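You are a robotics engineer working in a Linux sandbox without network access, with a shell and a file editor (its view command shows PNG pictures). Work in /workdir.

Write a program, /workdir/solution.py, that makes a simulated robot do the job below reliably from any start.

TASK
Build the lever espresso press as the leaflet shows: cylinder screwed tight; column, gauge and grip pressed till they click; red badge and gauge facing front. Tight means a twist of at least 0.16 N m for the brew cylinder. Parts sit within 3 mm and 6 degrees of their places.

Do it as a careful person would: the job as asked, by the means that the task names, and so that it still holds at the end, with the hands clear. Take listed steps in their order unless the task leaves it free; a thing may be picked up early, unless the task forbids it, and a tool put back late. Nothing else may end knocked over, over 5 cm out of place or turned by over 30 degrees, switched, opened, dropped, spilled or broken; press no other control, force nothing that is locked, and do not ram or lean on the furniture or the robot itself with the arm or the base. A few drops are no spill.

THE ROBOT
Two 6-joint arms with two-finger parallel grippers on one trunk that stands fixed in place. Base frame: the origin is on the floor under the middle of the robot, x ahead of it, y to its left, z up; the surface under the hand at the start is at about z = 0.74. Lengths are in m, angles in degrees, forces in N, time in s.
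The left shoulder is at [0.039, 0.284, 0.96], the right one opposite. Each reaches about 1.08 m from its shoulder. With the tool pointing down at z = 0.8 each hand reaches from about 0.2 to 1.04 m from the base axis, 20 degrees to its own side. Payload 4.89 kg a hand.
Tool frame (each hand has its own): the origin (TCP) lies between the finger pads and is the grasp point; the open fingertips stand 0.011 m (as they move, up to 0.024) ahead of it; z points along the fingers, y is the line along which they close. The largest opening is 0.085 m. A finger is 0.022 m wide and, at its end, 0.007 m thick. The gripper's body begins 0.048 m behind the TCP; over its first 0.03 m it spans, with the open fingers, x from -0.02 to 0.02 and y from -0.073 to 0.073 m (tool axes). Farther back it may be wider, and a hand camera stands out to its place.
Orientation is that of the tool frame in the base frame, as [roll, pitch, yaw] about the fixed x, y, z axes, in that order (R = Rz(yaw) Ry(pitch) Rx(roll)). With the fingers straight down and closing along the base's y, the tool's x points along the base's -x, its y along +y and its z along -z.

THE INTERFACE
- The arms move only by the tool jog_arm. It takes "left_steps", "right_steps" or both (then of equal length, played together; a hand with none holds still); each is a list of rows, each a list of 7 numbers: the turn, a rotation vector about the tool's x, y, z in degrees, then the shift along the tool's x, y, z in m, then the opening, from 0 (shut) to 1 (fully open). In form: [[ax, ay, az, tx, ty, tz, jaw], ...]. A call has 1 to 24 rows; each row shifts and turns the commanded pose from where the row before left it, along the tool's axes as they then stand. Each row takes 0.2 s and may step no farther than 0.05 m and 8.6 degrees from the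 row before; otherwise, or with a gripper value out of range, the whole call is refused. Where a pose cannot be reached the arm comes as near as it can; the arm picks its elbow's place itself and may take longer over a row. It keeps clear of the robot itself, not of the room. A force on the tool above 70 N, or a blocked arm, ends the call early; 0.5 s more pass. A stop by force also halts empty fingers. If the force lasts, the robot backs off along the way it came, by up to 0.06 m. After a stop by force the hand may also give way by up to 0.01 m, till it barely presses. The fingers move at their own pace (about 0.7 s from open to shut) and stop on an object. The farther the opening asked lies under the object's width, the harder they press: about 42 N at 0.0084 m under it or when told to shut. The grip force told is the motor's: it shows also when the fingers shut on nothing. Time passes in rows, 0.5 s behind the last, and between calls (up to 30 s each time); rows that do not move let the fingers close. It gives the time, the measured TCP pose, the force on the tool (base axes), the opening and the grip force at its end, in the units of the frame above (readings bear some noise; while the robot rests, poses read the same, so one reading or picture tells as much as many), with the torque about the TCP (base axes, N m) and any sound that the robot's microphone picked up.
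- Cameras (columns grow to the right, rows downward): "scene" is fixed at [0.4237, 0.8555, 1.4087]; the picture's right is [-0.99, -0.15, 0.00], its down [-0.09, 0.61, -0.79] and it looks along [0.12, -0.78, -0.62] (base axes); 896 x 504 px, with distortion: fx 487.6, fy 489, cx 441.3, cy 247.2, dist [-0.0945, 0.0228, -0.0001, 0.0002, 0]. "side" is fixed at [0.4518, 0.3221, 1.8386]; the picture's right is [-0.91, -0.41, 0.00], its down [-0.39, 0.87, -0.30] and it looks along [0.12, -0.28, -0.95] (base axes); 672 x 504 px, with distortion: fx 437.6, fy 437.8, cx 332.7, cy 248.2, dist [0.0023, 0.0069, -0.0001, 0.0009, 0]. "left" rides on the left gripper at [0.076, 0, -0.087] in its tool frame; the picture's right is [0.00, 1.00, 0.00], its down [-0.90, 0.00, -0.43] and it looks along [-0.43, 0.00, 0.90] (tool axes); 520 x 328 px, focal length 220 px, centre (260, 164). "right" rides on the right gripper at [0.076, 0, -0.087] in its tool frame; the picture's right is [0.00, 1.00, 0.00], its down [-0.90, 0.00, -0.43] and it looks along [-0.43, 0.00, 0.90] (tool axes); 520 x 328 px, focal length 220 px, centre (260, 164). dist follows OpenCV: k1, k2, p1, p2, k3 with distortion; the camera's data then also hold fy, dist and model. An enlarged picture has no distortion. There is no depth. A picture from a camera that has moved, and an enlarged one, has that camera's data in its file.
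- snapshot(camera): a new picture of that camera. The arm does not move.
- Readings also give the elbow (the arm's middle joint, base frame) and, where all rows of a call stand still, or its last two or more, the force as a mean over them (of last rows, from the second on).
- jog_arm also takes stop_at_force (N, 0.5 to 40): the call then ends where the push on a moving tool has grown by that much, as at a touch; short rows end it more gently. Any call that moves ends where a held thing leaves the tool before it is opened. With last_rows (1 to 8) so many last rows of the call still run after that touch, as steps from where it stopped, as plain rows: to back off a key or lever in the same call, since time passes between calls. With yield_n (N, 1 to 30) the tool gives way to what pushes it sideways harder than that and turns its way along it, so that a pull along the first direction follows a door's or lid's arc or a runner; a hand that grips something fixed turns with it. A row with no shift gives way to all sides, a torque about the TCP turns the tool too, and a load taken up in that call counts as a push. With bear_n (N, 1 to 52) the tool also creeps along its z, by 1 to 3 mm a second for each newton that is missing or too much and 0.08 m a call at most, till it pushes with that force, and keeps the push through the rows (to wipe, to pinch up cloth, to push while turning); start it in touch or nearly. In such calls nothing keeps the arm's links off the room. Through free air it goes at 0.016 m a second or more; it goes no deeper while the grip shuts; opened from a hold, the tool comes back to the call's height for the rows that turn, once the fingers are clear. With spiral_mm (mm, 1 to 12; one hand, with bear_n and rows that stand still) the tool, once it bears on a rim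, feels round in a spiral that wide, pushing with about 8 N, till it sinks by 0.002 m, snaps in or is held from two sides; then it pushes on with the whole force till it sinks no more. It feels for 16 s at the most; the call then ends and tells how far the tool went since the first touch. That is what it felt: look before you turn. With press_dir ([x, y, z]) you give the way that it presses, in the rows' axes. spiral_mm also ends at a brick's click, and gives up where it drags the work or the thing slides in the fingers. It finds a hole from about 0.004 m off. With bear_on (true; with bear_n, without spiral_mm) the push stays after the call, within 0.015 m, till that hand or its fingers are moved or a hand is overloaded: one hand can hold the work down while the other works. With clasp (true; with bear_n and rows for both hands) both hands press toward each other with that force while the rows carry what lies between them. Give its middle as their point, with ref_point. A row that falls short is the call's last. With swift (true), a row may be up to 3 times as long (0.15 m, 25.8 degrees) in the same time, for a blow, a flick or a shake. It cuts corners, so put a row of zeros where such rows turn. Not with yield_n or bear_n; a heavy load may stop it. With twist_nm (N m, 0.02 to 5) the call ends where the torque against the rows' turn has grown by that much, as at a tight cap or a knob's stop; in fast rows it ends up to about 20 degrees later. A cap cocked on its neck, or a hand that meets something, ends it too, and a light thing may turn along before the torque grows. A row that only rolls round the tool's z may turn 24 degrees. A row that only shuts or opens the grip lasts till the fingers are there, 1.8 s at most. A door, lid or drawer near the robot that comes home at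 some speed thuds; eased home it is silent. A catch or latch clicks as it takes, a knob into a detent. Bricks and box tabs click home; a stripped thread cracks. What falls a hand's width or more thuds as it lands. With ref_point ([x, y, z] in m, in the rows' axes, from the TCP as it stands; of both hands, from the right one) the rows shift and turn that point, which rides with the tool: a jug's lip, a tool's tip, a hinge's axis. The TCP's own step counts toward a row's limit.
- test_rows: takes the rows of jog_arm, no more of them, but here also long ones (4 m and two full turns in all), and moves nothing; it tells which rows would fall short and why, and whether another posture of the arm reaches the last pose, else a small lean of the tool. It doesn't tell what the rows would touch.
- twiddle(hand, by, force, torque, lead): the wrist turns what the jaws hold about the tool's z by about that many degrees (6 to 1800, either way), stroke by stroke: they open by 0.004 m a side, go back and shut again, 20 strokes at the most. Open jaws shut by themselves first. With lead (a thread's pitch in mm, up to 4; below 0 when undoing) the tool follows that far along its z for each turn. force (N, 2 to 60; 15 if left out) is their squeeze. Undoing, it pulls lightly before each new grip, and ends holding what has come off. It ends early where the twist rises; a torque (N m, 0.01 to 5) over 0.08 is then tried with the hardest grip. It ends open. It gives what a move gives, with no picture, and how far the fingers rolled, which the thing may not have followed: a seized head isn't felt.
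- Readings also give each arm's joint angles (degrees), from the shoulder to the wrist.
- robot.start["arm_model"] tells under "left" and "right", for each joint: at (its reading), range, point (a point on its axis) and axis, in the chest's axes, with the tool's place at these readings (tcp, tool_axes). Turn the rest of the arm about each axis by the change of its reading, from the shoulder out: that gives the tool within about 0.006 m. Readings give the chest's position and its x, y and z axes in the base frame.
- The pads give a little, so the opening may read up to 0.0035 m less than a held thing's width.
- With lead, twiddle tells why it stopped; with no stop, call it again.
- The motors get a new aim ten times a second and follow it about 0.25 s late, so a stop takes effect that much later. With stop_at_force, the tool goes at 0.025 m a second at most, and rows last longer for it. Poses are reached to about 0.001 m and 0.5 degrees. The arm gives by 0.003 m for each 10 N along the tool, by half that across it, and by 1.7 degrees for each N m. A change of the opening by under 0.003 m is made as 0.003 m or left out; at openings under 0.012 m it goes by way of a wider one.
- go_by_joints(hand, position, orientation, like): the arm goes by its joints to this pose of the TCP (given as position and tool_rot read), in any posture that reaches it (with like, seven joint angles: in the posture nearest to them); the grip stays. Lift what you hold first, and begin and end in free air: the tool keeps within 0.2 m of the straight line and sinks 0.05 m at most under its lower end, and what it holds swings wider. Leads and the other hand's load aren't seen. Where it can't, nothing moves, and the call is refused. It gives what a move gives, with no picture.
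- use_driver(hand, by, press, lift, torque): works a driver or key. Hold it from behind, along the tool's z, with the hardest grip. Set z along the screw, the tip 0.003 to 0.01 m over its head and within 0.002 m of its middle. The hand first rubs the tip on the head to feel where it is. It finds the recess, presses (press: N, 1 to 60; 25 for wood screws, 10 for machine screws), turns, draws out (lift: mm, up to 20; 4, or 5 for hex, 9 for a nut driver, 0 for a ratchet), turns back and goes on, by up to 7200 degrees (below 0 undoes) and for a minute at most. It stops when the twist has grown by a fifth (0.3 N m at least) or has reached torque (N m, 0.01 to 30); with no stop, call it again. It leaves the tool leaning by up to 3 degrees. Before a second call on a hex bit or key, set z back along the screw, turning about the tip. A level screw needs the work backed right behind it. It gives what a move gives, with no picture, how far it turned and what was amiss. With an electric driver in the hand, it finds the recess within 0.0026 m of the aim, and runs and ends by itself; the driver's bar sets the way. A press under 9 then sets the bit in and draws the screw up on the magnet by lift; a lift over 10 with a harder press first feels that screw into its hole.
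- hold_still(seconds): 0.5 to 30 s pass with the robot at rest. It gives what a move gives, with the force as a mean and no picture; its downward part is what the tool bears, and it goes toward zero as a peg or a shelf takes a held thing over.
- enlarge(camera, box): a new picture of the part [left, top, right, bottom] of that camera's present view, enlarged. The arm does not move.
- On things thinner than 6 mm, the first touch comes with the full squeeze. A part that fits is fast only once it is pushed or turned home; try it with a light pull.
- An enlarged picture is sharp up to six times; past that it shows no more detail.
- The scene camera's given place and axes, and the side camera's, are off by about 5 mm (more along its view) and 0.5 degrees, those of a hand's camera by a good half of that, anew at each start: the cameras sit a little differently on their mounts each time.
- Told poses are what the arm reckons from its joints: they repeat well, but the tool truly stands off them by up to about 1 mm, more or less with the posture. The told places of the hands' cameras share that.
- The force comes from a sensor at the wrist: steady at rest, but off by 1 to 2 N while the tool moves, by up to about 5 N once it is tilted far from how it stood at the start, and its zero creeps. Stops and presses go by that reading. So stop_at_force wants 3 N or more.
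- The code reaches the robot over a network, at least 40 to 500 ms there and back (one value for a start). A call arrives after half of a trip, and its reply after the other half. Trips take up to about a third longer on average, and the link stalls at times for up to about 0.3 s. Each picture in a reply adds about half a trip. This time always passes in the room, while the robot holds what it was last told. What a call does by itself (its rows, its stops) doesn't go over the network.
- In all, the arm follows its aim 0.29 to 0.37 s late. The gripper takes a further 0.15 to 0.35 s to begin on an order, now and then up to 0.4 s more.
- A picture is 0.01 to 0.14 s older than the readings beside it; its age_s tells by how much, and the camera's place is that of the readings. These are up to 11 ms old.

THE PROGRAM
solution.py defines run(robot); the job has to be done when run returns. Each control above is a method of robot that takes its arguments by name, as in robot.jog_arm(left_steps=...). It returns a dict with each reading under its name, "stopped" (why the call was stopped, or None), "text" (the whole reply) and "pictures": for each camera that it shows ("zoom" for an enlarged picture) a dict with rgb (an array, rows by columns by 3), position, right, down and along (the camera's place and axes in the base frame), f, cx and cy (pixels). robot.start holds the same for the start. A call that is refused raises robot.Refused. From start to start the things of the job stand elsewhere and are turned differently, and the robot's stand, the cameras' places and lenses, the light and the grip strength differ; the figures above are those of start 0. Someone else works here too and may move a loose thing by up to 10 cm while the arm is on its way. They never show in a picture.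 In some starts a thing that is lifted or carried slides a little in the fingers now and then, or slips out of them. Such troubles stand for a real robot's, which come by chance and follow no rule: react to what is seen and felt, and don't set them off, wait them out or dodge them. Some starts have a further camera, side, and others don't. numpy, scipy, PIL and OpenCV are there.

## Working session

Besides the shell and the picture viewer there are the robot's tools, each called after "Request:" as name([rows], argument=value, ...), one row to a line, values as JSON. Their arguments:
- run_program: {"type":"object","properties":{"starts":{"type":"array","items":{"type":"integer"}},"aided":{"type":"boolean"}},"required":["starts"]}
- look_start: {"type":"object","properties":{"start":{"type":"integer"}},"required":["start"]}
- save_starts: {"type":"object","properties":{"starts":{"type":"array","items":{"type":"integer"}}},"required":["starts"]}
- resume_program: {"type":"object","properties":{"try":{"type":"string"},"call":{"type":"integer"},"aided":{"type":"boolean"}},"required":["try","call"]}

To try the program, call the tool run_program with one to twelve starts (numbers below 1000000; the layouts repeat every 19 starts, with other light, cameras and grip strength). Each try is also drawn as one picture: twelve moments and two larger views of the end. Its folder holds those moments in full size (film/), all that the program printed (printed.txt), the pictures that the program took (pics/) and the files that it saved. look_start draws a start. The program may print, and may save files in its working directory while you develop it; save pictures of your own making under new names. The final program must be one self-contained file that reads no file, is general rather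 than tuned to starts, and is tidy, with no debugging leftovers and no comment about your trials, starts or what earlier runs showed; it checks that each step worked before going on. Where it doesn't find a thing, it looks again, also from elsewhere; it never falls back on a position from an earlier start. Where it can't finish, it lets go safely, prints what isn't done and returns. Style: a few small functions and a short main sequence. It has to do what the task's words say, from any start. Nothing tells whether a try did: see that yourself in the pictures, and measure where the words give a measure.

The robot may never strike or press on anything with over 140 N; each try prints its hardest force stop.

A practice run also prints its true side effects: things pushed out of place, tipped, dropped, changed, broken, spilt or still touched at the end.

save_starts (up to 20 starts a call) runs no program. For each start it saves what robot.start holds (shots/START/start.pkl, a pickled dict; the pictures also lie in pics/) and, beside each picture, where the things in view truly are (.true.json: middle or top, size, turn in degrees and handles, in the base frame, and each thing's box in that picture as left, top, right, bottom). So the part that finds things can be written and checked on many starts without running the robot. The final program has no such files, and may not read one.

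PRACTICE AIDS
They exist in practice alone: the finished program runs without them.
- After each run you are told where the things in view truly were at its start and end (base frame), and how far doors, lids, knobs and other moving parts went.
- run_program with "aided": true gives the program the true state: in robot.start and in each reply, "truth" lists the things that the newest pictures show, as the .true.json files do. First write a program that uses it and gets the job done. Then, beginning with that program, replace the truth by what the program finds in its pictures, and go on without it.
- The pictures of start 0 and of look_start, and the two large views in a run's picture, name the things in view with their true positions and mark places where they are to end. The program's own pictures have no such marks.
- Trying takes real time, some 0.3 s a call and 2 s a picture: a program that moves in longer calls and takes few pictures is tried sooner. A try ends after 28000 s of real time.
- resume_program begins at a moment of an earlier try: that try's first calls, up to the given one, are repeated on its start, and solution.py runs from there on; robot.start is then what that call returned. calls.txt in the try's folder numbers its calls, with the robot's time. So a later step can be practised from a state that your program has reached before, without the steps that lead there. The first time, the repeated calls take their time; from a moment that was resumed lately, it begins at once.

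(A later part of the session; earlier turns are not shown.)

```bash
cd /workdir && cat src/h_act.py src/i_main.py
```

```text
# ---------------------------------------------------------------- handling

def close_in(hand, name, hold, tool, helpers=()):
    """Comes up to a part, looks at it once more and takes hold of it."""
    where = hand.where
    where.tried[hold] += 1
    hand.set_jaw(hold.width + SPREAD)
    hand.go(tool @ shift(z=-40), still=2)
    before, views = where[name], [shoot(h, tool[:3, 3], 0.045) for h in (hand, *helpers)]
    share = fit(views, where, [[name]], (4, 2, 1), (1, 1, 1, 1.5, 1.5, 1.5))[0][0]
    LOG(f'pre-grasp {share:.2f}', views, [name], before)  #D
    if share < 0.4 or back_to_front(views, where, name):
        where[name] = before
        raise Trouble(f'the {name} is not where it was')
    tool = where[name] @ inv(before) @ tool
    hand.slide(tool @ shift(z=-32))
    if not hand.slide(tool, step=0.006, stop_at_force=6, still=1)['stopped']:
        hand.settle(tool, 0.6 * MM)
    else:  #D
        LOG(f'touched {gap(hand.tool, tool)}')  #D
    if gap(hand.tool, tool)[0] > 3 * MM:
        raise Trouble(f'the fingers did not get to the {name}')
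    hand.set_jaw(0)
    LOG(f'width {hand.width:.1f} of {hold.width} force {hand.force}')  #D
    if not -4.5 < hand.width - hold.width < 2:
        raise Trouble(f'the fingers missed the {name}')
    hand.held, hand.grasp, hand.girth, hand.setbacks = name, inv(tool) @ where[name], hand.width, 0


def lift(hand, goal):
    """Draws the held part off its seat if it is there, else takes it off the table and towards the goal."""
    where, name, seat = hand.where, hand.held, SEATS.get(hand.held)
    if seat and seat.on in where.built and in_place(where, name, seat.depth + seat.hover, 4):
        hand.slide(back_by(where, name, seat.depth + seat.hover - left_to_go(where, name)) @ hand.tool, step=0.005)
    elif apply(where[name], SHAPES[name].hull)[:, 2].min() < BOARD + 0.03:
        hand.jog(low_way(hand, goal))


def let_go(hand):
    """Opens the fingers, if they are shut on anything, and draws back."""
    hand.held = None
    if hand.jaw == 0 and hand.width > 2:
        hand.set_jaw(hand.width + SPREAD + 2)
    hand.slide(hand.tool @ shift(z=-40), step=0.015)


def fetch(legs, name):
    """Picks a part up, and passes it on where the plan says so. Returns the last leg."""
    LOG('plan ' + ' '.join(f'{l.hand.name}({angle((l.hand.tool if l.start is None else l.start)[:3,2],-Z):.0f},{angle(l.end[:3,2],-Z):.0f})' for l in legs))  #D
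    hand, hold, start, end = legs[0]
    hand.other.park(start, start @ shift(z=-100))
    if not hand.held:
        close_in(hand, name, hold, start)
        lift(hand, end)
    for leg in legs[1:]:
        hand.go(end)
        close_in(leg.hand, name, leg.hold, leg.start, [hand])
        let_go(hand)
        hand.park()
    return legs[-1]


def set_down(leg):
    leg.hand.go(shift(z=15) @ leg.end)
    leg.hand.slide(shift(z=-6) @ leg.end, step=0.005, stop_at_force=12 if leg.hand.held == 'foot' else 5)
    let_go(leg.hand)


def find(hands, name):
    """Brings what is known of a part up to date. What is held is put down, unless its grasp is worth another try."""
    for hand in hands:
        hand.setbacks += 1
        if hand.held and regard(hand) and hand.held == name and hand.setbacks < 3:
            return
        if hand.held and not put_aside(hands, hand.held):
            raise Trouble(f'no place to put the {hand.held} down')
    locate(hands, name)


def put_aside(hands, name, onward=False):
    """Lays a part on a free place; with `onward`, on one from which it can be taken to its seat."""
    where = hands[0].where
    for place in free_places(where, name):
        legs = plan(hands, name, shift(z=3) @ place, False)
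        if legs and (not onward or plan(hands, name, drop_off(where, name), name in SEATS, place)):
            set_down(fetch(legs, name))
            return True
    return False


def clear_away(hands, name):
    find(hands, name)
    if not put_aside(hands, name):
        raise Trouble(f'the {name} is in the way')


def take(hands, name):
    """Gets a part into a hand, held so that it can go to its place. Makes room first where that is needed."""
    where = hands[0].where
    for _ in range(4):
        if legs := plan(hands, name, drop_off(where, name), name in SEATS):
            return fetch(legs, name)
        if not put_aside(hands, name, onward=True):
            points = apply(where[name], SHAPES[name].hull)
            room, neighbour = min([(room_between(where, points, other), other) for other in loose_parts(where, name)],
                                  default=(1, None))
            if room > 0.04:
                break
            clear_away(hands, neighbour)
        find(hands, name)
    raise Trouble(f'no way to handle the {name}')


def draw_back(hands):
    """Gets the hands, and what they hold, out of touch with other things."""
    for hand in sorted(hands, key=lambda hand: bool(hand.held)):
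        with suppress(Trouble):
            if hand.held and not hand.where.fast:
                lift(hand, hand.tool)
            elif (hand.jaw < hand.width - 2
                  or -0.5 < clearance(hand.side, hand.tool, hand.width, hand.obstacles()) < 0.012):
                let_go(hand)


# ---------------------------------------------------------------- putting parts in

def line_up(hand, name, end):
    """Brings the held part just before its seat, by what both cameras show of the two."""
    where, seat, watcher = hand.where, SEATS[name], hand.other
    hand.go(back_by(where, name, seat.depth + seat.hover - seat.drop) @ end, still=2)
    reserved = [arm_blocks(hand.side, end @ shift(z=-back), hand.width) for back in (0, 40)]
    stand(watcher, mouth(where, name), 0.05, 0.24, (70, 58), reserved=reserved)
    for reaches in ((6, 3, 1.5, 0.8), (2, 1, 0.6), (2, 1, 0.6)):
        views = [shoot(hand, mouth(where, name), 0.06), shoot(watcher, mouth(where, name), 0.045)]
        if not fit_both(views, where, name, reaches):
            raise Trouble(f'the {name} or its seat is not where it should be')
        hand.grasp = inv(hand.tool) @ where[name]
        end = back_by(where, name, seat.drop) @ nearest_seat(where, name) @ inv(hand.grasp)
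        if clearance(hand.side, end, hand.width, hand.obstacles()) < -1.5 * MM:
            raise Trouble(f'the {name} has slid too far in the fingers')
        goal = back_by(where, name, seat.depth + 4 - seat.drop) @ end
        done = gap(hand.tool, goal)[0] < 2 * MM
        if hand.slide(goal, step=0.005, still=2, stop_at_force=8)['stopped']:
            raise Trouble(f'the {name} met something before its seat')
        hand.settle(goal)
        if done:
            return


def push(hand, way, force, **how):
    reply = hand.jog([], still=4, bear_n=force, press_dir=(way @ hand.tool[:3, :3]).tolist(), **how)  #D
    #F hand.jog([], still=4, bear_n=force, press_dir=(way @ hand.tool[:3, :3]).tolist(), **how)
    if how: LOG('felt', text=reply)  #D


def insert(hand, name):
    """Slides the held part in, slowly at both ends; where it catches, pushes lightly and feels for the hole."""
    where, seat = hand.where, SEATS[name]
    way, end, caught = way_in(where, name), seat.drop or -2, []
    while True:
        for stop, step in ((max(seat.depth - 5, end), 1), (seat.short + 4, 4), (end, 1)):
            if (distance := left_to_go(where, name) - stop) > 1:
                goal = pose(way * distance * MM) @ hand.tool
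                if hand.slide(goal, step * MM, stop_at_force=3 + step / 2, still=1)['stopped']:
                    break
        LOG(f'advance left {left_to_go(where, name):.1f} {hand.force}')  #D
        caught.append(left := left_to_go(where, name))
        repeats = sum(before < left + 1.5 for before in caught)
        if left <= seat.short:
            return
        if repeats > 2:
            if name == 'pin' and 12 < left < 21:  # it is through the fork's cheek, so the lever lies amiss
                where.built.remove('lever')
            raise Trouble(f'the {name} did not go in')
        push(hand, way, 5)
        now = left_to_go(where, name)
        LOG(f'push left {now:.1f} {hand.force}')  #D
        # A spiral would drag the press about if the part were already in, so it is only for one that has not given way.
        if now > max(seat.short, left - 10) and (repeats > 1 or now > min(8, seat.depth - 4)):
            push(hand, way, 5, spiral_mm=3)
            LOG(f'spiral left {left_to_go(where, name):.1f} {hand.force}')  #D


def bear_down(hand):
    """Presses downward, harder and harder, till it clicks."""
    for force in (15, 28, 40, 50):
        if not hand.where.fast:
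            push(hand, -Z, force)
            LOG(f'bear {force} z {hand.tool[2, 3] / MM:.1f} force {hand.force}')  #D


def easiest(hand, poses, jaw=0):
    """The easiest of these poses that are free for a hand."""
    blocks = hand.obstacles()
    tool = cheapest([(strain(hand.side, T), T) for T in poses],
                    lambda T: 0 if clearance(hand.side, T, jaw, blocks) > 1.5 * MM else np.inf)[1]
    if tool is None:
        raise Trouble(f'no room for the {hand.name} hand')
    return tool


def press_column(hand):
    """Presses on the fork with shut fingers."""
    hand.other.park()
    top = hand.where['column'] @ shift(z=210 + 4 + fingertip(0))
    tool = easiest(hand, [top @ turn(Z, a) @ DOWN for a in (0, 180)])
    hand.go(shift(z=15) @ tool)
    hand.set_jaw(0)
    hand.slide(tool, still=1)
    hand.settle(tool, 0.7 * MM)
    hand.slide(shift(z=-8) @ tool, step=0.004, stop_at_force=4)
    bear_down(hand)
    let_go(hand)


def stroke(hand, middle, degrees, step, torque):
    """Takes the cylinder anew and turns it clockwise about the middle pose. Tells whether the twist rose so much."""
    start = middle @ turn(Z, -degrees / 2)
    hand.set_jaw(62)
    hand.slide(start, step=0.015, still=1)
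    hand.settle(start, 0.6 * MM)
    hand.set_jaw(0)
    if abs(hand.width - 50) > 4:
        raise Trouble('the fingers missed the cylinder')
    m0 = hand.moment  #D
    reply = hand.jog([hand.tool @ turn(Z, a) for a in np.arange(step, degrees + 0.1, step)], bear_n=4, twist_nm=torque)
    LOG(f'stroke {gap(start, hand.tool)[1]:.0f} z {hand.tool[2, 3] / MM:.1f} force {hand.force} moment {m0} {hand.moment}', text=reply)  #D
    return 'torque' in (reply['stopped'] or '')


def screw(hand):
    """Turns the cylinder briskly till it meets its gasket, then slowly till it is tight."""
    hand.other.park()
    top = seat_of(hand.where, 'cylinder') @ shift(z=31 + fingertip(51))
    middle = easiest(hand, [top @ turn(Z, a) @ DOWN for a in (90, -90)], 62)
    hand.set_jaw(62)
    hand.go(middle @ shift(z=-40) @ turn(Z, -45))
    if not (any(stroke(hand, middle, 90, 5, 0.1) for _ in range(14))
            and any(stroke(hand, middle, 36, 1.5, 0.25) for _ in range(4))):
        raise Trouble('the cylinder did not come tight')
    hand.where.fast = True
    let_go(hand)


def move_both(hands, shifts):
    """Shifts both hands at once (base frame, m)."""
    reply = hands[0].robot.jog_arm(**{hand.name + '_steps': hand.rows([pose(by) @ hand.tool], 1)
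                                      for hand, by in zip(hands, shifts)})
    for hand in hands:
        hand.read(reply)


def braces(where):
    """The tool's poses with its shut fingertips just behind the column's top."""
    tips = where['column'] @ shift(0, 12.8 + 11 + 4, 190)
    return [tips @ turn(Y, roll) @ turn(X, -lean) @ turn(Z, spin) @ shift(z=fingertip(0)) @ DOWN
            for roll, lean, spin in product((0, -20, 20, -35, 35), (0, 10, 20, 30), (90, -90))]


def squeeze_grip(hand):
    """Presses the grip on till it clicks, while the other hand backs the column with its shut fingers."""
    where, other = hand.where, hand.other
    x, y, _ = apply(inv(where['column']), middle_of(where, 'grip'))
    straight = where['column'] @ turn(Z, np.degrees(np.arctan(x / y))) @ inv(where['column'])
    hand.slide(straight @ hand.tool, step=MM, still=1)
    where['lever'] = straight @ where['lever']
    tool, way = easiest(other, braces(where)), -where['lever'][:3, 2]
    other.set_jaw(0)
    other.go(pose(way * 15 * MM) @ tool)
    other.slide(tool, still=1)
    other.slide(pose(-way * 6 * MM) @ tool, step=MM, stop_at_force=2)
    free = hand.force
    for _ in range(24):
        if not where.fast and (free - hand.force) @ way < 52:
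            move_both((hand, other), (way * MM, -way * MM))
            LOG(f'squeeze left {left_to_go(where, "grip"):.1f} {hand.force} {other.force}')  #D
    move_both((hand, other), [h.force @ way * way * 0.15 * MM for h in (hand, other)])
    LOG(f'relax {hand.force} {other.force}')  #D
    other.slide(pose(way * 20 * MM) @ other.tool, step=0.005)


def sits_right(views, where, name):
    where[name] = nearest_seat(where, name)
    return fit_both(views, where, name, (5, 3, 1.5, 0.8)) and in_place(where, name)


def check(hand, name):
    """Looks whether the part that this hand has let go of sits in its place."""
    where = hand.where
    centre, radius = apply(seat_of(where, name), SHAPES[name].middle), SHAPES[name].radius + 0.02
    views = [shoot(hand, centre, radius), *look(hand.other, centre, radius, 1, 0.24, (70, 58, 45), name=name)]
    if not sits_right(views, where, name):
        raise Trouble(f'the {name} does not sit right')
    if name in ('pan', 'column'):  # their sockets tell their poses better than the pictures do
        where[name] = nearest_seat(where, name)


def bring(hands, name):
    """Takes a part and puts it into its place."""
    leg = take(hands, name)
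    hand = leg.hand
    if name == 'foot':
        set_down(leg)
        return locate(hands, name)
    line_up(hand, name, leg.end)
    insert(hand, name)
    if name == 'lever':  # against the back of the fork, where the holes meet
        hand.slide(pose(hand.where[name][:3, 2] * -4 * MM) @ hand.tool, step=0.5 * MM, stop_at_force=2.5, still=1)
        LOG(f'backed {apply(inv(seat_of(hand.where, name)), hand.where[name][:3, 3]) / MM} {hand.force}')  #D
    if name == 'gauge':
        bear_down(hand)
    if name == 'grip' and not hand.where.fast:
        squeeze_grip(hand)
    let_go(hand)


def assemble(hands, name):
    """Does what is left to do of one step of the leaflet, and makes sure of it."""
    where = hands[0].where
    find(hands, name)
    if not where.fast:
        for other in in_the_way(where, name):
            clear_away(hands, other)
            find(hands, name)
        short = {'column': 5, 'cylinder': 6}.get(name, 0)
        there = name not in ('gauge', 'lever', 'grip') and in_place(where, name, short)
        if not there or any(hand.held for hand in hands):
            bring(hands, name)
    hand = min(hands, key=lambda hand: norm(hand.tool[:3, 3] - middle_of(where, name)))
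    if name in ('column', 'cylinder') and not where.fast:
        (press_column if name == 'column' else screw)(hand)
    if name in ('column', 'gauge', 'grip') and not where.fast:
        raise Trouble(f'the {name} has not clicked')
    if name != 'foot':
        check(hand, name)
    where.built.append(name)
    where.fast = False


# ---------------------------------------------------------------- the job

def build_up_to(hands, last):
    """Does the steps that are open up to this one. After trouble it begins anew from what is seen then."""
    where, troubles = hands[0].where, []
    while len(troubles) < 10 and troubles.count(NotFound) < 3:
        try:
            if troubles:
                draw_back(hands)
            if troubles and where.built:
                locate_press(hands)
            for name in ORDER[:ORDER.index(last) + 1]:
                if name not in where.built:
                    assemble(hands, name)
            return
        except MISHAPS as trouble:
            if not isinstance(trouble, Trouble): traceback.print_exc()  #D
            print(f'Trouble: {trouble}.')
            troubles.append(type(trouble))
    raise Trouble(f'gave up after {len(troubles)} tries')


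def review_beaker(hands):
    """Looks again at the beaker, which only stands there, and opens its step anew if it has been knocked."""
    where = hands[0].where
    views = views_of(hands, middle_of(where, 'beaker'), 0.06, 2, 0.24, (70, 58), 'beaker')
    if views and not sits_right(views, where, 'beaker'):
        where.built.remove('beaker')


def clear_off(hands):
    """Puts down what is still held, and takes the hands away."""
    draw_back(hands)
    for hand in hands:
        with suppress(Trouble):
            if hand.held and not put_aside(hands, hand.held):
                hand.slide(pose(Z * (TABLE - hand.tool[2, 3])) @ hand.tool, step=0.01, stop_at_force=8)
                let_go(hand)
    for hand in hands:
        with suppress(Trouble):
            hand.park()


def run(robot):
    robot = Spy(robot)  #D
    where = Scene()
    hands = Hand(robot, 'left', where), Hand(robot, 'right', where)
    hands[0].other, hands[1].other = hands[::-1]
    try:
        if BLOB: resume(hands)  #D
        else:  #D
            explore(hands); report(hands)  #D
        #F explore(hands)
        for name in ORDER:
            if name == UNTIL: raise Trouble('until')  #D
            if name not in where.built: save(hands, name)  #D
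            build_up_to(hands, name)
        save(hands, 'review')  #D
        review_beaker(hands)
        build_up_to(hands, ORDER[-1])
        print('The press is built.')
    except (*MISHAPS, robot.Refused) as trouble:
        if str(trouble) != 'until': traceback.print_exc()  #D
        print(f'Stopped: {trouble}. Not done: {", ".join(loose_parts(where)) or "the last look at the beaker"}.')
    except Exception: traceback.print_exc()  #D
    dump(robot)  #D
    clear_off(hands)
```

```bash
cd /workdir && cat src/c_arm.py
```

```text
# ---------------------------------------------------------------- the arms

DOWN = np.diag([-1.0, 1.0, -1.0, 1.0])
CAMERA = frame((0.076, 0, -0.087), (-0.9033, 0, -0.429), (-0.429, 0, 0.9033))
JOINT_RANGE = np.array([(-90, 105), (12, 156), (-60, 265), (22, 158), (-171, 171)])
LINK_RADII = (0.065, 0.065, 0.055, 0.055, 0.05)
CARRY = 0.025  # m a row, with a load
TRUNK = Shape(box('black', 110, 520, 0, 830, (50, 0, 0)), spacing=0.1)


def solve_arm(side, tool):
    """Wrist angles (heading, pitch, roll, spin), the corners of the arm, and whether the pose is in reach."""
    base, z = np.array([0.06, 0.42 * side, 0.96]), tool[:3, 2]
    wrist = tool[:3, 3] - 0.242 * z
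    d = wrist - base
    heading = np.arctan2(d[1], d[0]) + side * np.arcsin(min(0.134 / np.hypot(d[0], d[1]), 1))
    ahead = np.array([np.cos(heading), np.sin(heading), 0])
    left = np.array([-ahead[1], ahead[0], 0])
    link = unit(np.cross(z, left))
    r, h = (d - 0.1 * link) @ ahead, (d - 0.1 * link) @ Z
    bend = np.arccos(np.clip((r * r + h * h - 0.425 ** 2 - 0.392 ** 2) / (2 * 0.425 * 0.392), -1, 1))
    lift = np.arctan2(r, h) - np.arctan2(0.392 * np.sin(bend), 0.425 + 0.392 * np.cos(bend))
    pitch, roll = np.arctan2(-link[2], link @ ahead), np.arcsin(np.clip(z @ left, -1, 1))
    spin = np.arctan2(np.cross(link, tool[:3, 0]) @ z, -link @ tool[:3, 0])
    q = np.degrees([lift, bend, lift + bend - pitch, np.pi / 2 - roll, spin])
    elbow = base + 0.425 * (np.sin(lift) * ahead + np.cos(lift) * Z)
    inward, knee = -side * left, wrist - 0.1 * link
    corners = [base + 0.138 * inward, elbow + 0.138 * inward, elbow + 0.007 * inward,
               knee - 0.127 * inward, knee, wrist]
    ok = r > 0.1 and ((q > JOINT_RANGE[:, 0]) & (q < JOINT_RANGE[:, 1])).all()
    return np.array([heading, pitch, roll, spin]), np.array(corners), ok


def line(side, A, B, step=0.04, degrees=7.0):
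    """Poses from A to B: straight for the tool's origin, even for the wrist's joints."""
    a, b = solve_arm(side, A)[0], solve_arm(side, B)[0]
    heading, pitch, roll, spin = np.degrees(np.abs(b - a))
    n = int(max(1, np.ceil(gap(A, B)[0] / step), np.ceil((heading + spin + np.hypot(pitch, roll)) / degrees)))
    wrists = [a + (b - a) * t for t in np.arange(1, n + 1) / n]
    return [pose((A + (B - A) * k / n)[:3, 3], Rotation.from_euler('ZYX', w[:3]).as_matrix())
            @ turn(Z, np.degrees(w[3])) @ DOWN for k, w in enumerate(wrists, 1)]


def arm_blocks(side, tool, jaw):
    corners, hand = solve_arm(side, tool)[1], gripper(round(jaw))
    frames = [frame((a + b) / 2, (1, 2, 9), b - a) for a, b in zip(corners, corners[1:])]
    sizes = [(r, r, norm(b - a) / 2 + r, r) for a, b, r in zip(corners, corners[1:], LINK_RADII)]
    return np.concatenate([frames, tool @ hand.frames]), np.concatenate([sizes, hand.sizes])


def blocks_of(where):
    """The blocks of the things at these poses; the table brings the room's walls and the robot's trunk."""
    things = [((SHAPES | BULK)[name], T) for name, T in where.items()] + [(TRUNK, np.eye(4))]
    return np.concatenate([T @ s.frames for s, T in things]), np.concatenate([s.sizes for s, _ in things])


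def join(*blocks):
    return tuple(map(np.concatenate, zip(*blocks)))


def least_distance(points, blocks):
    rough = distances(points[::12], *blocks).min(1)
    near = rough < rough.min() + 0.025
    return distances(points, blocks[0][near], blocks[1][near]).min()


def clearance(side, tool, jaw, blocks, load=()):
    """Room (m) between the blocks and an arm with its load (points in the tool's frame); -1 out of reach."""
    _, corners, ok = solve_arm(side, tool)
    if not ok:
        return -1.0
    links = np.vstack([np.linspace(a, b, 6) for a, b in zip(corners[1:], corners[2:])])
    room = (distances(links, *blocks) - np.repeat(LINK_RADII[1:], 6)).min() - 0.015
    points = np.vstack([gripper(round(jaw)).hull, *load])
    return room if room < 0 else min(room, least_distance(apply(tool, points), blocks))


class Scene(dict):
    """The poses of all things by name."""

    def __init__(self):
        super().__init__()
        self.built, self.fast = [], False  # the parts that are built in; whether the next has clicked or come tight
        self.tried = Counter()  # how often each hold has been used


class Hand:
    """One arm with its gripper and camera. Both hands share one scene, `where`."""

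    def __init__(self, robot, name, where):
        self.robot, self.name, self.where, self.side = robot, name, where, 1 if name == 'left' else -1
        self.homes = [pose((0.38, y, z)) @ DOWN
                      for y, z in ((0.42 if name == 'left' else -0.35, 1.08), (0.3 * self.side, 1.27))]
        self.other, self.jaw = None, 85
        self.mount, self.table_colour = np.eye(4), None  # how its camera truly sits, and how that shows the table
        self.held, self.grasp, self.girth = None, None, None  # a part, its pose in the tool's frame, its width (mm)
        self.setbacks = 0  # with this grasp
        self.read(robot.start)

    def read(self, reply):
        rot = Rotation.from_euler('xyz', reply[self.name + '_tool_rot'], degrees=True).as_matrix()
        self.tool, self.width = pose(reply[self.name + '_position'], rot), reply[self.name + '_grip_width'] / MM
        self.force = np.array(reply[self.name + '_force'])
        self.moment = np.array(reply[self.name + '_moment'])  #D
        self.where.fast |= any(sound in reply.get('text', '').partition('heard:')[2] for sound in ('snap', 'click'))
        if name := self.held:
            self.where[name] = self.tool @ self.grasp
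            if self.width < self.girth - 4:
                LOG(f'LOST at {self.where[name][:3, 3]} width {self.width:.1f}', text=reply)  #D
                self.held, self.where[name] = None, landing(self.where, name)
                raise Trouble(f'the {name} slipped out of the fingers')

    def rows(self, path, still=0):
        steps = [inv(a) @ b for a, b in zip([self.tool, *path], path)] + [np.eye(4)] * still
        return [[*Rotation.from_matrix(s[:3, :3]).as_rotvec(degrees=True).tolist(), *s[:3, 3].tolist(), self.jaw / 85]
                for s in steps]

    def jog(self, path, still=0, **how):
        """Runs through these poses, then stands for `still` rows. Returns the last reply."""
        rows = self.rows(path, still)
        for k in range(0, len(rows), 24):
            try:
                reply = self.robot.jog_arm(**{self.name + '_steps': rows[k:k + 24]}, **how)
            except self.robot.Refused as refusal:
                raise Trouble(f'a move was refused ({refusal})') from None
            self.read(reply)
            if any(word in (reply['stopped'] or '') for word in ('limit', 'blocked')):
                LOG(f'STOPPED {self.tool[:3, 3]} {self.force} width {self.width:.1f}', text=reply)  #D
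                raise Trouble(f'the {self.name} hand ran into something')
            if reply['stopped']:
                break
        return reply

    def slide(self, goal, step=0.04, **how):
        return self.jog(line(self.side, self.tool, goal, step), **how)

    def set_jaw(self, width):
        self.jaw = float(np.clip(width, 0, 85))
        self.jog([], still=1)

    def obstacles(self, but=None):
        things = {name: T for name, T in self.where.items() if name not in (self.held, but)}
        return join(blocks_of(things), arm_blocks(self.other.side, self.other.tool, self.other.width))

    def room_test(self, *ends):
        """A test of whether a pose leaves a margin round the arm and its load; less is asked near a move's ends."""
        blocks, load = self.obstacles(), [apply(self.grasp, SHAPES[self.held].hull)] if self.held else []
        rooms = [(T, max(clearance(self.side, T, self.width, blocks, load), -0.02)) for T in ends]
        return lambda T, margin: (clearance(self.side, T, self.width, blocks, load)
                                  > min(margin, *(room - 0.002 + 0.3 * gap(T, end)[0] for end, room in rooms)))

    def route(self, goal):
        """Corners of a free way to the goal: straight or as low as may be over things, else after steps aside."""
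        roomy = self.room_test(self.tool, goal)

        def free(way, margin):
            return all(roomy(T, margin) for leg in zip(way, way[1:]) for T in line(self.side, *leg, 0.025, 9))
        random, ways = np.random.default_rng(0), ([[self.tool]], [[goal]])
        for trial in range(80):
            margin, (*out, A), (*back, B) = 0.02 if trial < 12 else 0.007, ways[0][-1], ways[1][-1]
            for height in min(A[2, 3], B[2, 3]) + np.array([0, 0.04, 0.08, 0.13, 0.2, 0.27, 0.34]):
                way = [A, *(pose(Z * max(height - T[2, 3], 0)) @ T for T in (A, B)), B]
                if free(way, margin):
                    return out + way + back[::-1]
            known = ways[trial % 2]
            for _ in range(10):
                way = known[random.integers(len(known))]
                place = way[-1][:3, 3] + random.normal((0, 0, 0.08), 0.08)
                upright = pose(place) @ turn(Z, random.normal(0, 60)) @ DOWN
                steps = [way[-1] @ shift(z=-60)] if trial < 2 else line(self.side, way[-1], upright)
                if free([way[-1], step := steps[random.integers(len(steps))]], margin):
                    known.append([*way, step])
                    break
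        return None

    def go(self, goal, still=0):
        way = self.route(goal)
        if not way:
            raise Trouble(f'no free way for the {self.name} hand')
        corners = [A for A, B in zip(way, way[1:]) if not np.allclose(A, B) and not np.allclose(A, self.tool)]
        for corner in corners + [goal]:
            if self.slide(corner, CARRY if self.held else 0.04, still=still * (corner is goal))['stopped']:
                raise Trouble(f'the {self.name} hand was stopped on its way')

    def park(self, *tools):
        """Goes to rest: higher up where the other hand would be near, as it stands or at these poses."""
        home = max(self.homes, key=lambda home: min(0.06, *(
            clearance(-self.side, T, 85, arm_blocks(self.side, home, 85)) for T in (self.other.tool, *tools))))
        if gap(self.tool, home)[0] > 0.01:
            self.go(home)

    def settle(self, goal, within=0.3 * MM):
        """Takes out what a move to the goal has left over."""
        for _ in range(4):
            if gap(self.tool, goal)[0] > within or gap(self.tool, goal)[1] > 0.3:
                self.slide(goal, still=2)


def relief(tris, centre, cell, half):
    """A height map of these triangles, `half` cells to each side of centre."""
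    heights = np.full((2 * half + 1, 2 * half + 1), -9.0)
    for tri in tris[np.argsort(tris[..., 2].max(1))]:
        cv2.fillConvexPoly(heights, np.rint((tri - centre)[:, 1::-1] / cell).astype(int) + half, tri[:, 2].max())
    return heights


def cheapest_track(costs, leftover):
    """The cells from the middle of a grid to where the costs on the way, and what is left over there, are least."""
    steps, middle = np.array([*product((-1, 0, 1), repeat=2)]), len(costs) // 2
    total, costs = np.full(costs.shape, np.inf), np.pad(costs[1:-1, 1:-1], 1, constant_values=1)
    total[middle, middle] = 0
    for _ in costs:
        ways = np.array([np.roll(total, step, (0, 1)) + costs * (norm(step) or 1) for step in steps])
        total = np.minimum(total, ways.min(0))
    track, came = [np.array(np.unravel_index((total + leftover).argmin(), total.shape))], steps[ways.argmin(0)]
    while (track[-1] != middle).any():
        track.append(track[-1] - came[tuple(track[-1])])
    return np.array(track[::-1])


def low_way(hand, goal, cell=5 * MM, half=110):
    """Poses that lift the load and carry it towards the goal: low, round other things and off the table's edge."""
    where, start, centre = hand.where, hand.tool, hand.tool[:3, 3]
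    things = {name: apply(T, (SHAPES | BULK)[name].tris) for name, T in where.items()}
    own = np.vstack([things.pop(hand.held), apply(start, gripper(round(hand.width)).tris)])
    under, ground = relief(-own, -centre, cell, 40), relief(np.vstack(list(things.values())), centre, cell, half)
    humps = grey_dilation(cv2.dilate(ground, np.ones((5, 5))), footprint=under > -9, structure=under).clip(0, 1)
    places = centre + np.moveaxis(np.mgrid[-half:half + 1, -half:half + 1, :1], 0, -1)[:, :, 0] * cell
    brink = (where['table'][0, 3] - 0.25 - places[..., 0]).clip(0)
    left = norm((places - goal[:3, 3])[..., :2], axis=2) * (0.04 + 1.5 * max(goal[2, 3] - centre[2], 0))
    costs = (0.015 + humps + cv2.GaussianBlur(humps, (0, 0), 3) + 2 * brink) * cell
    track = cheapest_track(costs, left + 0.3 * cv2.dilate(humps, np.ones((13, 13))) + 0.5 * brink)
    rises, way = np.maximum(humps[tuple(track.T)] + 0.015, 0.03), [start]
    for k in range(0, len(track) + 3, 4):
        T = pose(np.append((track[min(k, len(track) - 1)] - half) * cell, rises[max(k - 4, 0):k + 5].max())) @ start
        way += line(hand.side, way[-1], T, 0.03 if k else 0.0101)
    roomy = hand.room_test(start)
    return [start, *takewhile(lambda T: roomy(T, 4 * MM if norm((T - start)[:2, 3]) > cell else -2 * MM), way[1:])]
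```

```bash
cd /workdir && cat src/f_plan.py
```

```text
# ---------------------------------------------------------------- how each part is held and where it goes

# The part that it sits on, its pose there and the way that it goes in (its own axes).
# Then, in mm before its place: where it meets the rim, where it counts as slid in and where the fingers let go.
# Last, how far before the rim it is lined up.
Seat = namedtuple('Seat', 'on pose way depth short drop hover', defaults=(2, 0, 20))
SEATS = {
    'pan': Seat('foot', shift(0, -17.5, 18), -Z, 5),
    'grate': Seat('pan', shift(0, 0, 11), -Z, 5, 3.2, 2),
    'beaker': Seat('grate', shift(0, 0, 9), -Z, 0, hover=8),
    'column': Seat('foot', shift(0, 57.5, 18), -Z, 32, 5),
    'arm': Seat('column', shift(0, -75, 94), -Z, 116),
    'basket': Seat('arm', shift(0, 0, -8), -Z, 22, 7, 5),
    'plate': Seat('basket', shift(0, 0, 26), -Z, 5, 3.2, 2),
    'cylinder': Seat('arm', shift(0, 0, 14.5), -Z, 12, 6),
    'sleeve': Seat('cylinder', shift(0, 0, 17), -Z, 39),
    'piston': Seat('cylinder', shift(0, 0, 13.3), -Z, 42.5, 4),
    'gauge': Seat('arm', shift(56, 0, 12), -Z, 8, 4),
    'lever': Seat('column', shift(z=197.3) @ turn(X, 91.6) @ shift(z=-9.5), unit(-Y - 0.07 * Z), 22),
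    'pin': Seat('column', shift(30.8, 0, 197.1) @ turn(Y, -90), Z, 28),
    'grip': Seat('lever', shift(0, 0, 119.3), -Z, 40, 7),
}
ORDER = ['foot', *SEATS]
# A point between the pads (mm), the closing axis, the width there, how far the fingertips reach past the point,
# the turns of the fingers about the closing axis away from the part's -z (degrees), and a cost.
AROUND, SLIGHT, LEANING, SIDEWAYS = range(-180, 180, 15), (0, -15, 15), range(-30, 31, 15), range(0, 91, 15)
FLATWISE = [side * a for side in (-1, 1) for a in range(60, 121, 15)]
HOLDS = {
    'foot': [((0, 57.5, 36), Y, 42.4, 13, SLIGHT, 0), ((0, 57.5, 36), X, 46.4, 13, SLIGHT, 0.5)],
    'pan': [((0, y, 11), X, 56, 4, LEANING, abs(y) / 40) for y in (0, -15, 15)] + [((0, 0, 11), Y, 80, 4, LEANING, 2)],
    'grate': [((0, y, 7), X, 56, past, LEANING, abs(y) / 40 + 3.5 - past)
              for y in (0, -19, 19, -28, 28) for past in (3.5, 2)]
             + [((x, 0, 7), Y, 79.7, 3, SLIGHT, 2) for x in (0, -15, 15)],
    'beaker': [((0, 0, 37), X, 51.5, 11, SIDEWAYS, 0)],
    'column': [((0, 0, 115), axis, width, 10, AROUND, 0) for axis, width in ((X, 30), (Y, 26))]
              + [((0, 0, z), X, 30, 10, range(-120, 121, 15), abs(z - 100) / 100) for z in (60, 140, 172)]
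              + [((0, 0, 172), Y, 26, 10, range(-45, 46, 15), 0.7)],
    'arm': [((0, 75 + 8 * s, 26), X, 42.3, 7, (-30 * s, -45 * s, -60 * s), 0) for s in (-1, 1)]
           + [((0, 75, 26), X, 42.3, 7, SLIGHT, 1)]
           + [((0, 0, 12), np.array([0.755, s * 0.656, 0]), 65, 9, SLIGHT, 8) for s in (-1, 1)],
    'basket': [((0, 0, 27), X, 49.4, 3.5, (0, 15), 0), ((0, 0, 25), X, 49.4, 6, SIDEWAYS[2:], 0)],
    'plate': [((0, 0, 7), X, 47.2, past, (0, 15, 30), 3.5 - past) for past in (3.5, 2)],
    'cylinder': [((0, 0, 42), X, 51.2, 12, SIDEWAYS, 0)],
    'sleeve': [((0, 0, 18), X, 59, 10, SIDEWAYS, 0)],
    'piston': [((0, 0, 54), X, 14.8, 9, SIDEWAYS, 0), ((0, 0, 30), X, 14.8, 7, range(60, 121, 15), 0)],
    'gauge': [((0, 0, 38), turn(Y, a)[:3, 0], 40.2, past, FLATWISE, abs(a) / 60 + (6 - past) / 8)
              for a in (0, -20, 20, -40, 40) for past in (6, -2)] + [((0, 0, 40), Y, 18, 10, range(-30, 31, 15), 0)],
    'lever': [((0, 0, z), X, 11.6, 5, (-90, -105, -75), abs(z - 58) / 100) for z in (58, 108)],
    'pin': [((0, 0, 3.5), X, 17.7, past, (90,), 3.5 - past) for past in (3.5, 2)],
    'grip': [((0, 0, 40), X, 25.8, 7, (90, 75, 105), 0)],
}
# Holds for a part that has come to lie wrong side up or hard by something; mostly the other hand then takes over.
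ANYWAY, OVERHEAD = range(0, 181, 15), range(120, 241, 15)
SPARE_HOLDS = {
    'pan': [((0, y, z), X, 56, 2, range(-180, 180, 30), 0) for y in (0, -28, 28) for z in (5, 11)]
           + [((x, 0, z), Y, 80, 2, range(-180, 180, 30), 1) for x in (-15, 15) for z in (5, 11)],
    'grate': [((0, y, 1), X, 48.2, past, OVERHEAD, 2.5 - past) for y in (0, -24, 24) for past in (2.5, 0)]
             + [((0, y, 7), X, 56, 1, OVERHEAD, 1) for y in (-28, 28)] + [((0, 0, 1), Y, 71, 2.5, (180,), 1)]
             + [((x, 0, 7), Y, 79.7, 1, OVERHEAD, 2) for x in (-15, 15)],
    'beaker': [((0, 0, 26), X, 52, 6, ANYWAY, 0), ((12, 0, 25), Z, 50.3, 4, (0,), 1)],
    'column': [((0, 0, z), axis, width, past, AROUND, 0) for z, past in ((25, 8), (165, 8), (115, 2))
               for axis, width in ((X, 30), (Y, 26))],
    'arm': [((0, 75, 10), X, 42.3, 7, OVERHEAD, 0), ((0, 75, 25), Y, 38.4, 7, AROUND, 0),
            ((0, 75, 17), Z, 34, 7, AROUND, 1)],
    'basket': [((0, 0, 10), X, 41.2, 6, ANYWAY, 0), ((12, 0, 15.5), Z, 31, 4, (0,), 1)],
    'plate': [((0, 0, 1), X, 33.4, past, OVERHEAD[:5], 2.5 - past) for past in (2.5, 0)],
    'cylinder': [((0, 0, 9), X, 57.4, 6, ANYWAY, 0), ((16, 0, 28), Z, 56, 4, (0,), 1)],
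    'sleeve': [((0, 0, 15), X, 59, 4, ANYWAY, 0), ((20, 0, 15), Z, 30, 4, (0,), 1)],
    'piston': [((0, 0, 6.5), X, 38.2, 4, ANYWAY, 0), ((0, 0, 54), X, 14.8, 2, ANYWAY, 0),
               ((0, 0, 32.5), Z, 65, 3, (0,), 1)],
    'gauge': [((0, 0, 38), turn(Y, a)[:3, 0], 40.2, 0, range(-135, 136, 45), 0) for a in (0, -30, 30, -55, 55)]
             + [((0, 0, 38), Y, 18, 4, AROUND, 0)],
    'lever': [((0, 0, z), axis, width, 2, range(45, 136, 15), 0) for z in (15, 58, 105)
              for axis, width in ((X, 11.6), (Y, 19.2))],
    'pin': [((0, 0, 8), X, 17.7, 3, ANYWAY, 0), ((0, 0, 33), X, 6, 3, ANYWAY[:9], 0),
            ((0, 0, 21.7), Z, 43.4, 3, (0,), 1)],
    'grip': [((0, 0, z), X, 25.8, 4, ANYWAY, 0) for z in (14, 62)] + [((0, 0, 39.7), Z, 79.4, 5, (0,), 1)],
}
SPREAD = 10  # mm by which the fingers open wider than a part


class Hold:
    """The tool's pose in a part's frame, and the opening (mm)."""

    def __init__(self, T, width, cost=0):
        self.pose, self.width, self.cost = T, width, cost


@lru_cache(None)
def holds(name):
    """The holds at which only the pads touch a part."""
    found = []
    for table, extra in ((HOLDS, 0), (SPARE_HOLDS, 8)):
        for point, closing, width, past, turns, cost in table.get(name, ()):
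            hand, straight = gripper(round(width + 4)), -X if closing is Z else unit(closing * closing[2] - Z)
            for degrees, sign in product(turns, (1, -1)):
                z = apply(turn(closing, degrees), straight)
                G = frame((point + z * (past - fingertip(width))) * MM, sign * closing, z)
                if distances(apply(inv(G), SHAPES[name].hull), hand.frames, hand.sizes).min() > 1.2 * MM:
                    found.append(Hold(G, width, cost + extra))
    return found


def seat_of(where, name):
    seat = where[SEATS[name].on] @ SEATS[name].pose
    if name == 'beaker':  # the grate has play in the pan: halfway between the middles of the two
        seat[:2, 3] = (seat + where['pan'])[:2, 3] / 2
    return seat


def way_in(where, name):
    return seat_of(where, name)[:3, :3] @ SEATS[name].way


def back_by(where, name, distance):
    """The shift that takes a part this far (mm) back along its way in."""
    return pose(way_in(where, name) * -distance * MM)


def middle_of(where, name):
    return apply(where[name], SHAPES[name].middle)


def loose_parts(where, but=None):
    return [name for name in ORDER if name not in (*where.built, but)]


def nearest_seat(where, name):
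    """The seat of a part, turned about its own axis as the part is, as far as that makes no difference."""
    seat, T = seat_of(where, name), where[name]
    if name in ROUND:
        return frame(seat[:3, 3], T[:3, 1], seat[:3, 2])
    return min((seat @ S for S in symmetries(name)), key=lambda P: gap(P, T)[1])


def left_to_go(where, name):
    """How far (mm) a part still is from its seat, along the way that it goes in."""
    return (seat_of(where, name) - where[name])[:3, 3] @ way_in(where, name) / MM


def in_place(where, name, short=0, slack=1):
    """Whether a part sits in its place, or at most this far (mm) before it."""
    if name == 'foot':
        distance, degrees = gap(where[name], foot_place(where))
        return distance < 0.02 and degrees < 5
    seat = back_by(where, name, np.clip(left_to_go(where, name), 0, short)) @ seat_of(where, name)
    distance, degrees = offset(name, where[name], seat)
    return distance < (3 if name == 'grate' else 2.5) * MM * slack and degrees < 4.5 * slack


def mouth(where, name):
    """The point where a part meets its seat."""
    lead = {'arm': (0, 60, 0), 'lever': (0, -9, 25), 'pin': (0, 0, 44)}.get(name, (0, 0, 0))
    return apply(back_by(where, name, SEATS[name].depth) @ seat_of(where, name), np.array(lead) * MM)


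def landing(where, name):
    """Where a part is likely to be once it has fallen."""
    if name in SEATS and norm((where[name] - seat_of(where, name))[:2, 3]) < 0.01:
        return nearest_seat(where, name)
    return pose(Z * (BOARD - apply(where[name], SHAPES[name].hull)[:, 2].min())) @ where[name]


def part_way_in(where, name):
    """The poses in which a part that was last near its seat may have stuck on its way in."""
    seat = SEATS.get(name)
    if not seat or seat.on not in where.built or norm((where[name] - seat_of(where, name))[:2, 3]) > 0.07:
        return []
    return [back_by(where, name, distance) @ nearest_seat(where, name) for distance in np.arange(0, seat.depth + 8, 7)]


def strain(side, tool):
    """The cost of a posture: upright, near, on the arm's own side and with the wrist unwound is best."""
    wrist, corners, ok = solve_arm(side, tool)
    lean, stretch, across = angle(tool[:3, 2], -Z), norm(corners[-1] - corners[0]), -side * corners[-1, 1]
    if not ok or lean > 95:
        return np.inf
    return (lean / 50) ** 2 + (wrist[3] / 5) ** 2 + 5 * max(stretch - 0.7, 0) + 40 * max(across - 0.15, 0)


class Site:
    """A place where one hand takes a part from or puts it into; tells the best way for each hold."""

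    def __init__(self, hand, name, T, seated=False):
        self.side, self.name, self.T, self.seated = hand.side, name, T, seated
        self.least = -1.5 if seated and hand.held else 0.3  # mm of room; a measured grasp gets the benefit of the doubt
        distances_in = np.linspace(SEATS[name].depth + SEATS[name].hover, 0, 4, endpoint=False) if seated else ()
        self.approach, self.tried = [back_by(hand.where, name, distance) for distance in distances_in], hand.where.tried
        self.blocks = blocks_of({other: P for other, P in hand.where.items() if other != name})
        floors = self.blocks[1][:, :2].min(1) > 0.12
        self.loose = (self.blocks[0] - floors[:, None, None] * (shift(z=4) - np.eye(4)), self.blocks[1])
        self.ways, self.best = lru_cache(None)(self.ways), lru_cache(None)(self.best)

    def ways(self, hold):
        """The tool's poses that have the part here in this hold, with their costs, the cheapest first."""
        tools, cost = [self.T @ S @ hold.pose for S in symmetries(self.name)], (hold.cost + self.tried[hold]) / 2
        return sorted(((strain(self.side, T) + cost, T) for T in tools), key=lambda way: way[0])

    def crowding(self, tool, width):
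        stations = [(tool @ shift(z=-back), min(width + SPREAD, 85)) for back in (0, 15, 40)]
        stations += [(back @ tool, width) for back in self.approach]
        if clearance(self.side, tool, width, self.blocks) < self.least * MM:
            return np.inf
        room = min(clearance(self.side, T, jaw, self.loose) for T, jaw in stations) / MM
        return max(6 - room, 0) ** 2 * (0.02 if self.seated else 0.08) if room > self.least else np.inf

    def best(self, hold):
        """The cost and the tool's pose of the best way that is free."""
        return cheapest(self.ways(hold), lambda tool: self.crowding(tool, hold.width))


def meeting(giver, name, a, b):
    """The cost, and the tools' poses, of passing a part from hold a of this hand to hold b of the other."""
    own = gripper(round(a.width + SPREAD))
    blocks, hull = (a.pose @ own.frames, own.sizes), gripper(round(b.width + SPREAD)).hull
    room, grasp = max(((least_distance(apply(S @ b.pose, hull), blocks), S @ b.pose) for S in symmetries(name, 4)),
                      key=lambda option: option[0])
    if room < 2.5 * MM:
        return np.inf, None
    wrists = [apply(G, -0.24 * Z) for G in (a.pose, grasp)]
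    across, middle = unit(wrists[0] - wrists[1]) * giver.side, (a.pose + grasp)[:3, 3] / 2
    up = sum(wrists) / 2 - middle + a.pose[:3, 0] * MM
    pair, front = inv(frame(middle, across, up - across * (up @ across))), giver.where['table'][0, 3] - 0.4
    options = []
    for x, y, z, yaw, pitch in product((0, 0.1), (0.2, 0.05, -0.1), (0.85, 0.93, 1.03), (0, -30, 30), (0, -30)):
        T = pose((max(front + 0.1, 0.45) + x, y, z)) @ turn(Z, yaw) @ turn(Y, pitch) @ pair
        options.append((strain(giver.side, T @ a.pose) + strain(-giver.side, T @ grasp) + 3 * (z - 0.85), T))
    things = blocks_of({other: P for other, P in giver.where.items() if other != name})
    load = [apply(inv(a.pose), SHAPES[name].hull)]

    def hindrance(T):
        free = (clearance(giver.side, T @ a.pose, a.width, things, load) > 0.03
                and clearance(-giver.side, T @ grasp, b.width, things) > 0.03
                and all(clearance(-giver.side, T @ grasp @ shift(z=-back), b.width,
                                  arm_blocks(giver.side, T @ a.pose, a.width)) > 2 * MM for back in (0, 45)))
        return 0 if free else np.inf
    cost, T = cheapest(options, hindrance)
    return cost / 4 + 0.02 * max(10 - room / MM, 0) ** 2, None if T is None else (T @ a.pose, T @ grasp)


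# One hand's share in moving a part: its hold, and the tool's poses where it takes the part and where it leaves it.
Leg = namedtuple('Leg', 'hand hold start end')


def plan(hands, name, goal, seated, start=None):
    """The legs of the easiest way to move a part: by one hand, else passed from hand to hand. None if there is none.

    Without a start, the part is taken as it lies or is held now.
    """
    target, passes = {hand: Site(hand, name, goal, seated) for hand in hands}, {}
    source = {hand: Site(hand, name, hand.where[name] if start is None else start) for hand in hands}
    held = [(hand, Hold(inv(hand.grasp), hand.width)) for hand in hands if hand.held and start is None]
    options = []
    for giver, a in held or product(hands, holds(name)):
        for taker, b in [(giver, a), *product([giver.other], holds(name))]:
            least = (0 if held else source[giver].ways(a)[0][0]) + target[taker].ways(b)[0][0]
            options.append((least + 4 * (taker is not giver), (giver, a, taker, b)))

    def surcharge(option):
        giver, a, taker, b = option
        cost = 0 if held else source[giver].best(a)[0] - source[giver].ways(a)[0][0]
        if cost < np.inf:
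            cost += target[taker].best(b)[0] - target[taker].ways(b)[0][0]
        if cost < np.inf and giver is not taker:
            extra, passes[option] = meeting(giver, name, a, b) if len(passes) < 400 else (np.inf, None)
            cost += extra
        return cost
    option = cheapest(options, surcharge)[1]
    if not option:
        return None
    giver, a, taker, b = option
    first, last = giver.tool if held else source[giver].best(a)[1], target[taker].best(b)[1]
    if giver is taker:
        return [Leg(giver, a, first, last)]
    return [Leg(giver, a, first, passes[option][0]), Leg(taker, b, passes[option][1], last)]


def drop_off(where, name):
    """Where the fingers are to let go of a part."""
    return back_by(where, name, SEATS[name].drop) @ seat_of(where, name) if name in SEATS else foot_place(where)


def foot_place(where):
    """A free place between the boards where the foot's front faces the robot."""
    front, y = where['table'][0, 3] - 0.4, np.mean([where[board][1, 3] for board in BOARDS])
    x = np.clip(0.55, front + 0.12, front + 0.25)
    blocks = blocks_of({name: T for name, T in where.items() if name not in ('foot', 'table')})
    options = [(np.hypot(dx, 2 * dy), pose((x + dx, y + dy, TABLE)) @ turn(Z, -90))
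               for dx, dy in product(np.arange(front + 0.11 - x, 0.3, 0.015), np.arange(-0.06, 0.061, 0.015))]

    def crowding(T):
        room = least_distance(apply(T, SHAPES['foot'].hull), blocks)
        return 5 * max(0.04 - room, 0) if room > 5 * MM else 10 - room
    return cheapest(options, crowding)[1]


def free_places(where, name):
    """Poses in which a part would lie flat on the table or a board, with room round it; the handiest first."""
    shape, middle = SHAPES[name], middle_of(where, name)
    edges = np.vstack([apply(T, SHAPES[other].points) for other, T in where.items() if other not in (name, *BULK)])
    spots = apply(where['table'], np.mgrid[-0.45:0.45:0.02, -0.4 + shape.radius + 0.04:0.1:0.02, :1].reshape(3, -1).T)
    leaflet, way = distances(spots, *blocks_of({'leaflet': where['leaflet']})).min(0), norm(spots - middle, axis=1)
    room = np.minimum(KDTree(edges[:, :2]).query(spots[:, :2])[0], leaflet - 0.03) - shape.radius
    costs = (way + (way < 0.04) + np.abs(spots[:, 0] - 0.55) + 2 * np.maximum(np.abs(spots[:, 1]) - 0.25, 0)
             + 10 * np.maximum(0.05 - room, 0) + 99 * (room < 0.008)
             + 99 * (np.abs(spots[:, 1] - where['foot'][1, 3]) < 0.11))
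    now = max(RESTS[name], key=lambda axis: where[name][2, :3] @ unit(axis))
    for _ in range(3):
        spot = spots[costs.argmin()]
        costs += 99 * (norm(spots - spot, axis=1) < 0.12)
        on_board = any((np.abs(apply(inv(where[board]), spot)[:2]) < (0.13, 0.14)).all() for board in BOARDS)
        for up in RESTS[name][:1] + [now] * (now is not RESTS[name][0]):
            for yaw in [0] if name in ROUND and not up[:2].any() else range(0, 360, 45):
                yield pose(spot * (1, 1, 0)) @ turn(Z, yaw) @ resting(name, up, BOARD if on_board else TABLE)


def room_between(where, points, name):
    return distances(points, where[name] @ SHAPES[name].frames, SHAPES[name].sizes).min()


def in_the_way(where, name):
    """The loose parts that would be lifted along with this one, or that lie where it is to go."""
    poses = [shift(z=h) @ where[name] for h in (8, 16, 24)] + [drop_off(where, name)]
    points = np.vstack([apply(T, SHAPES[name].hull) for T in poses])
    return [other for other in loose_parts(where, name) if room_between(where, points, other) < -3 * MM]
```

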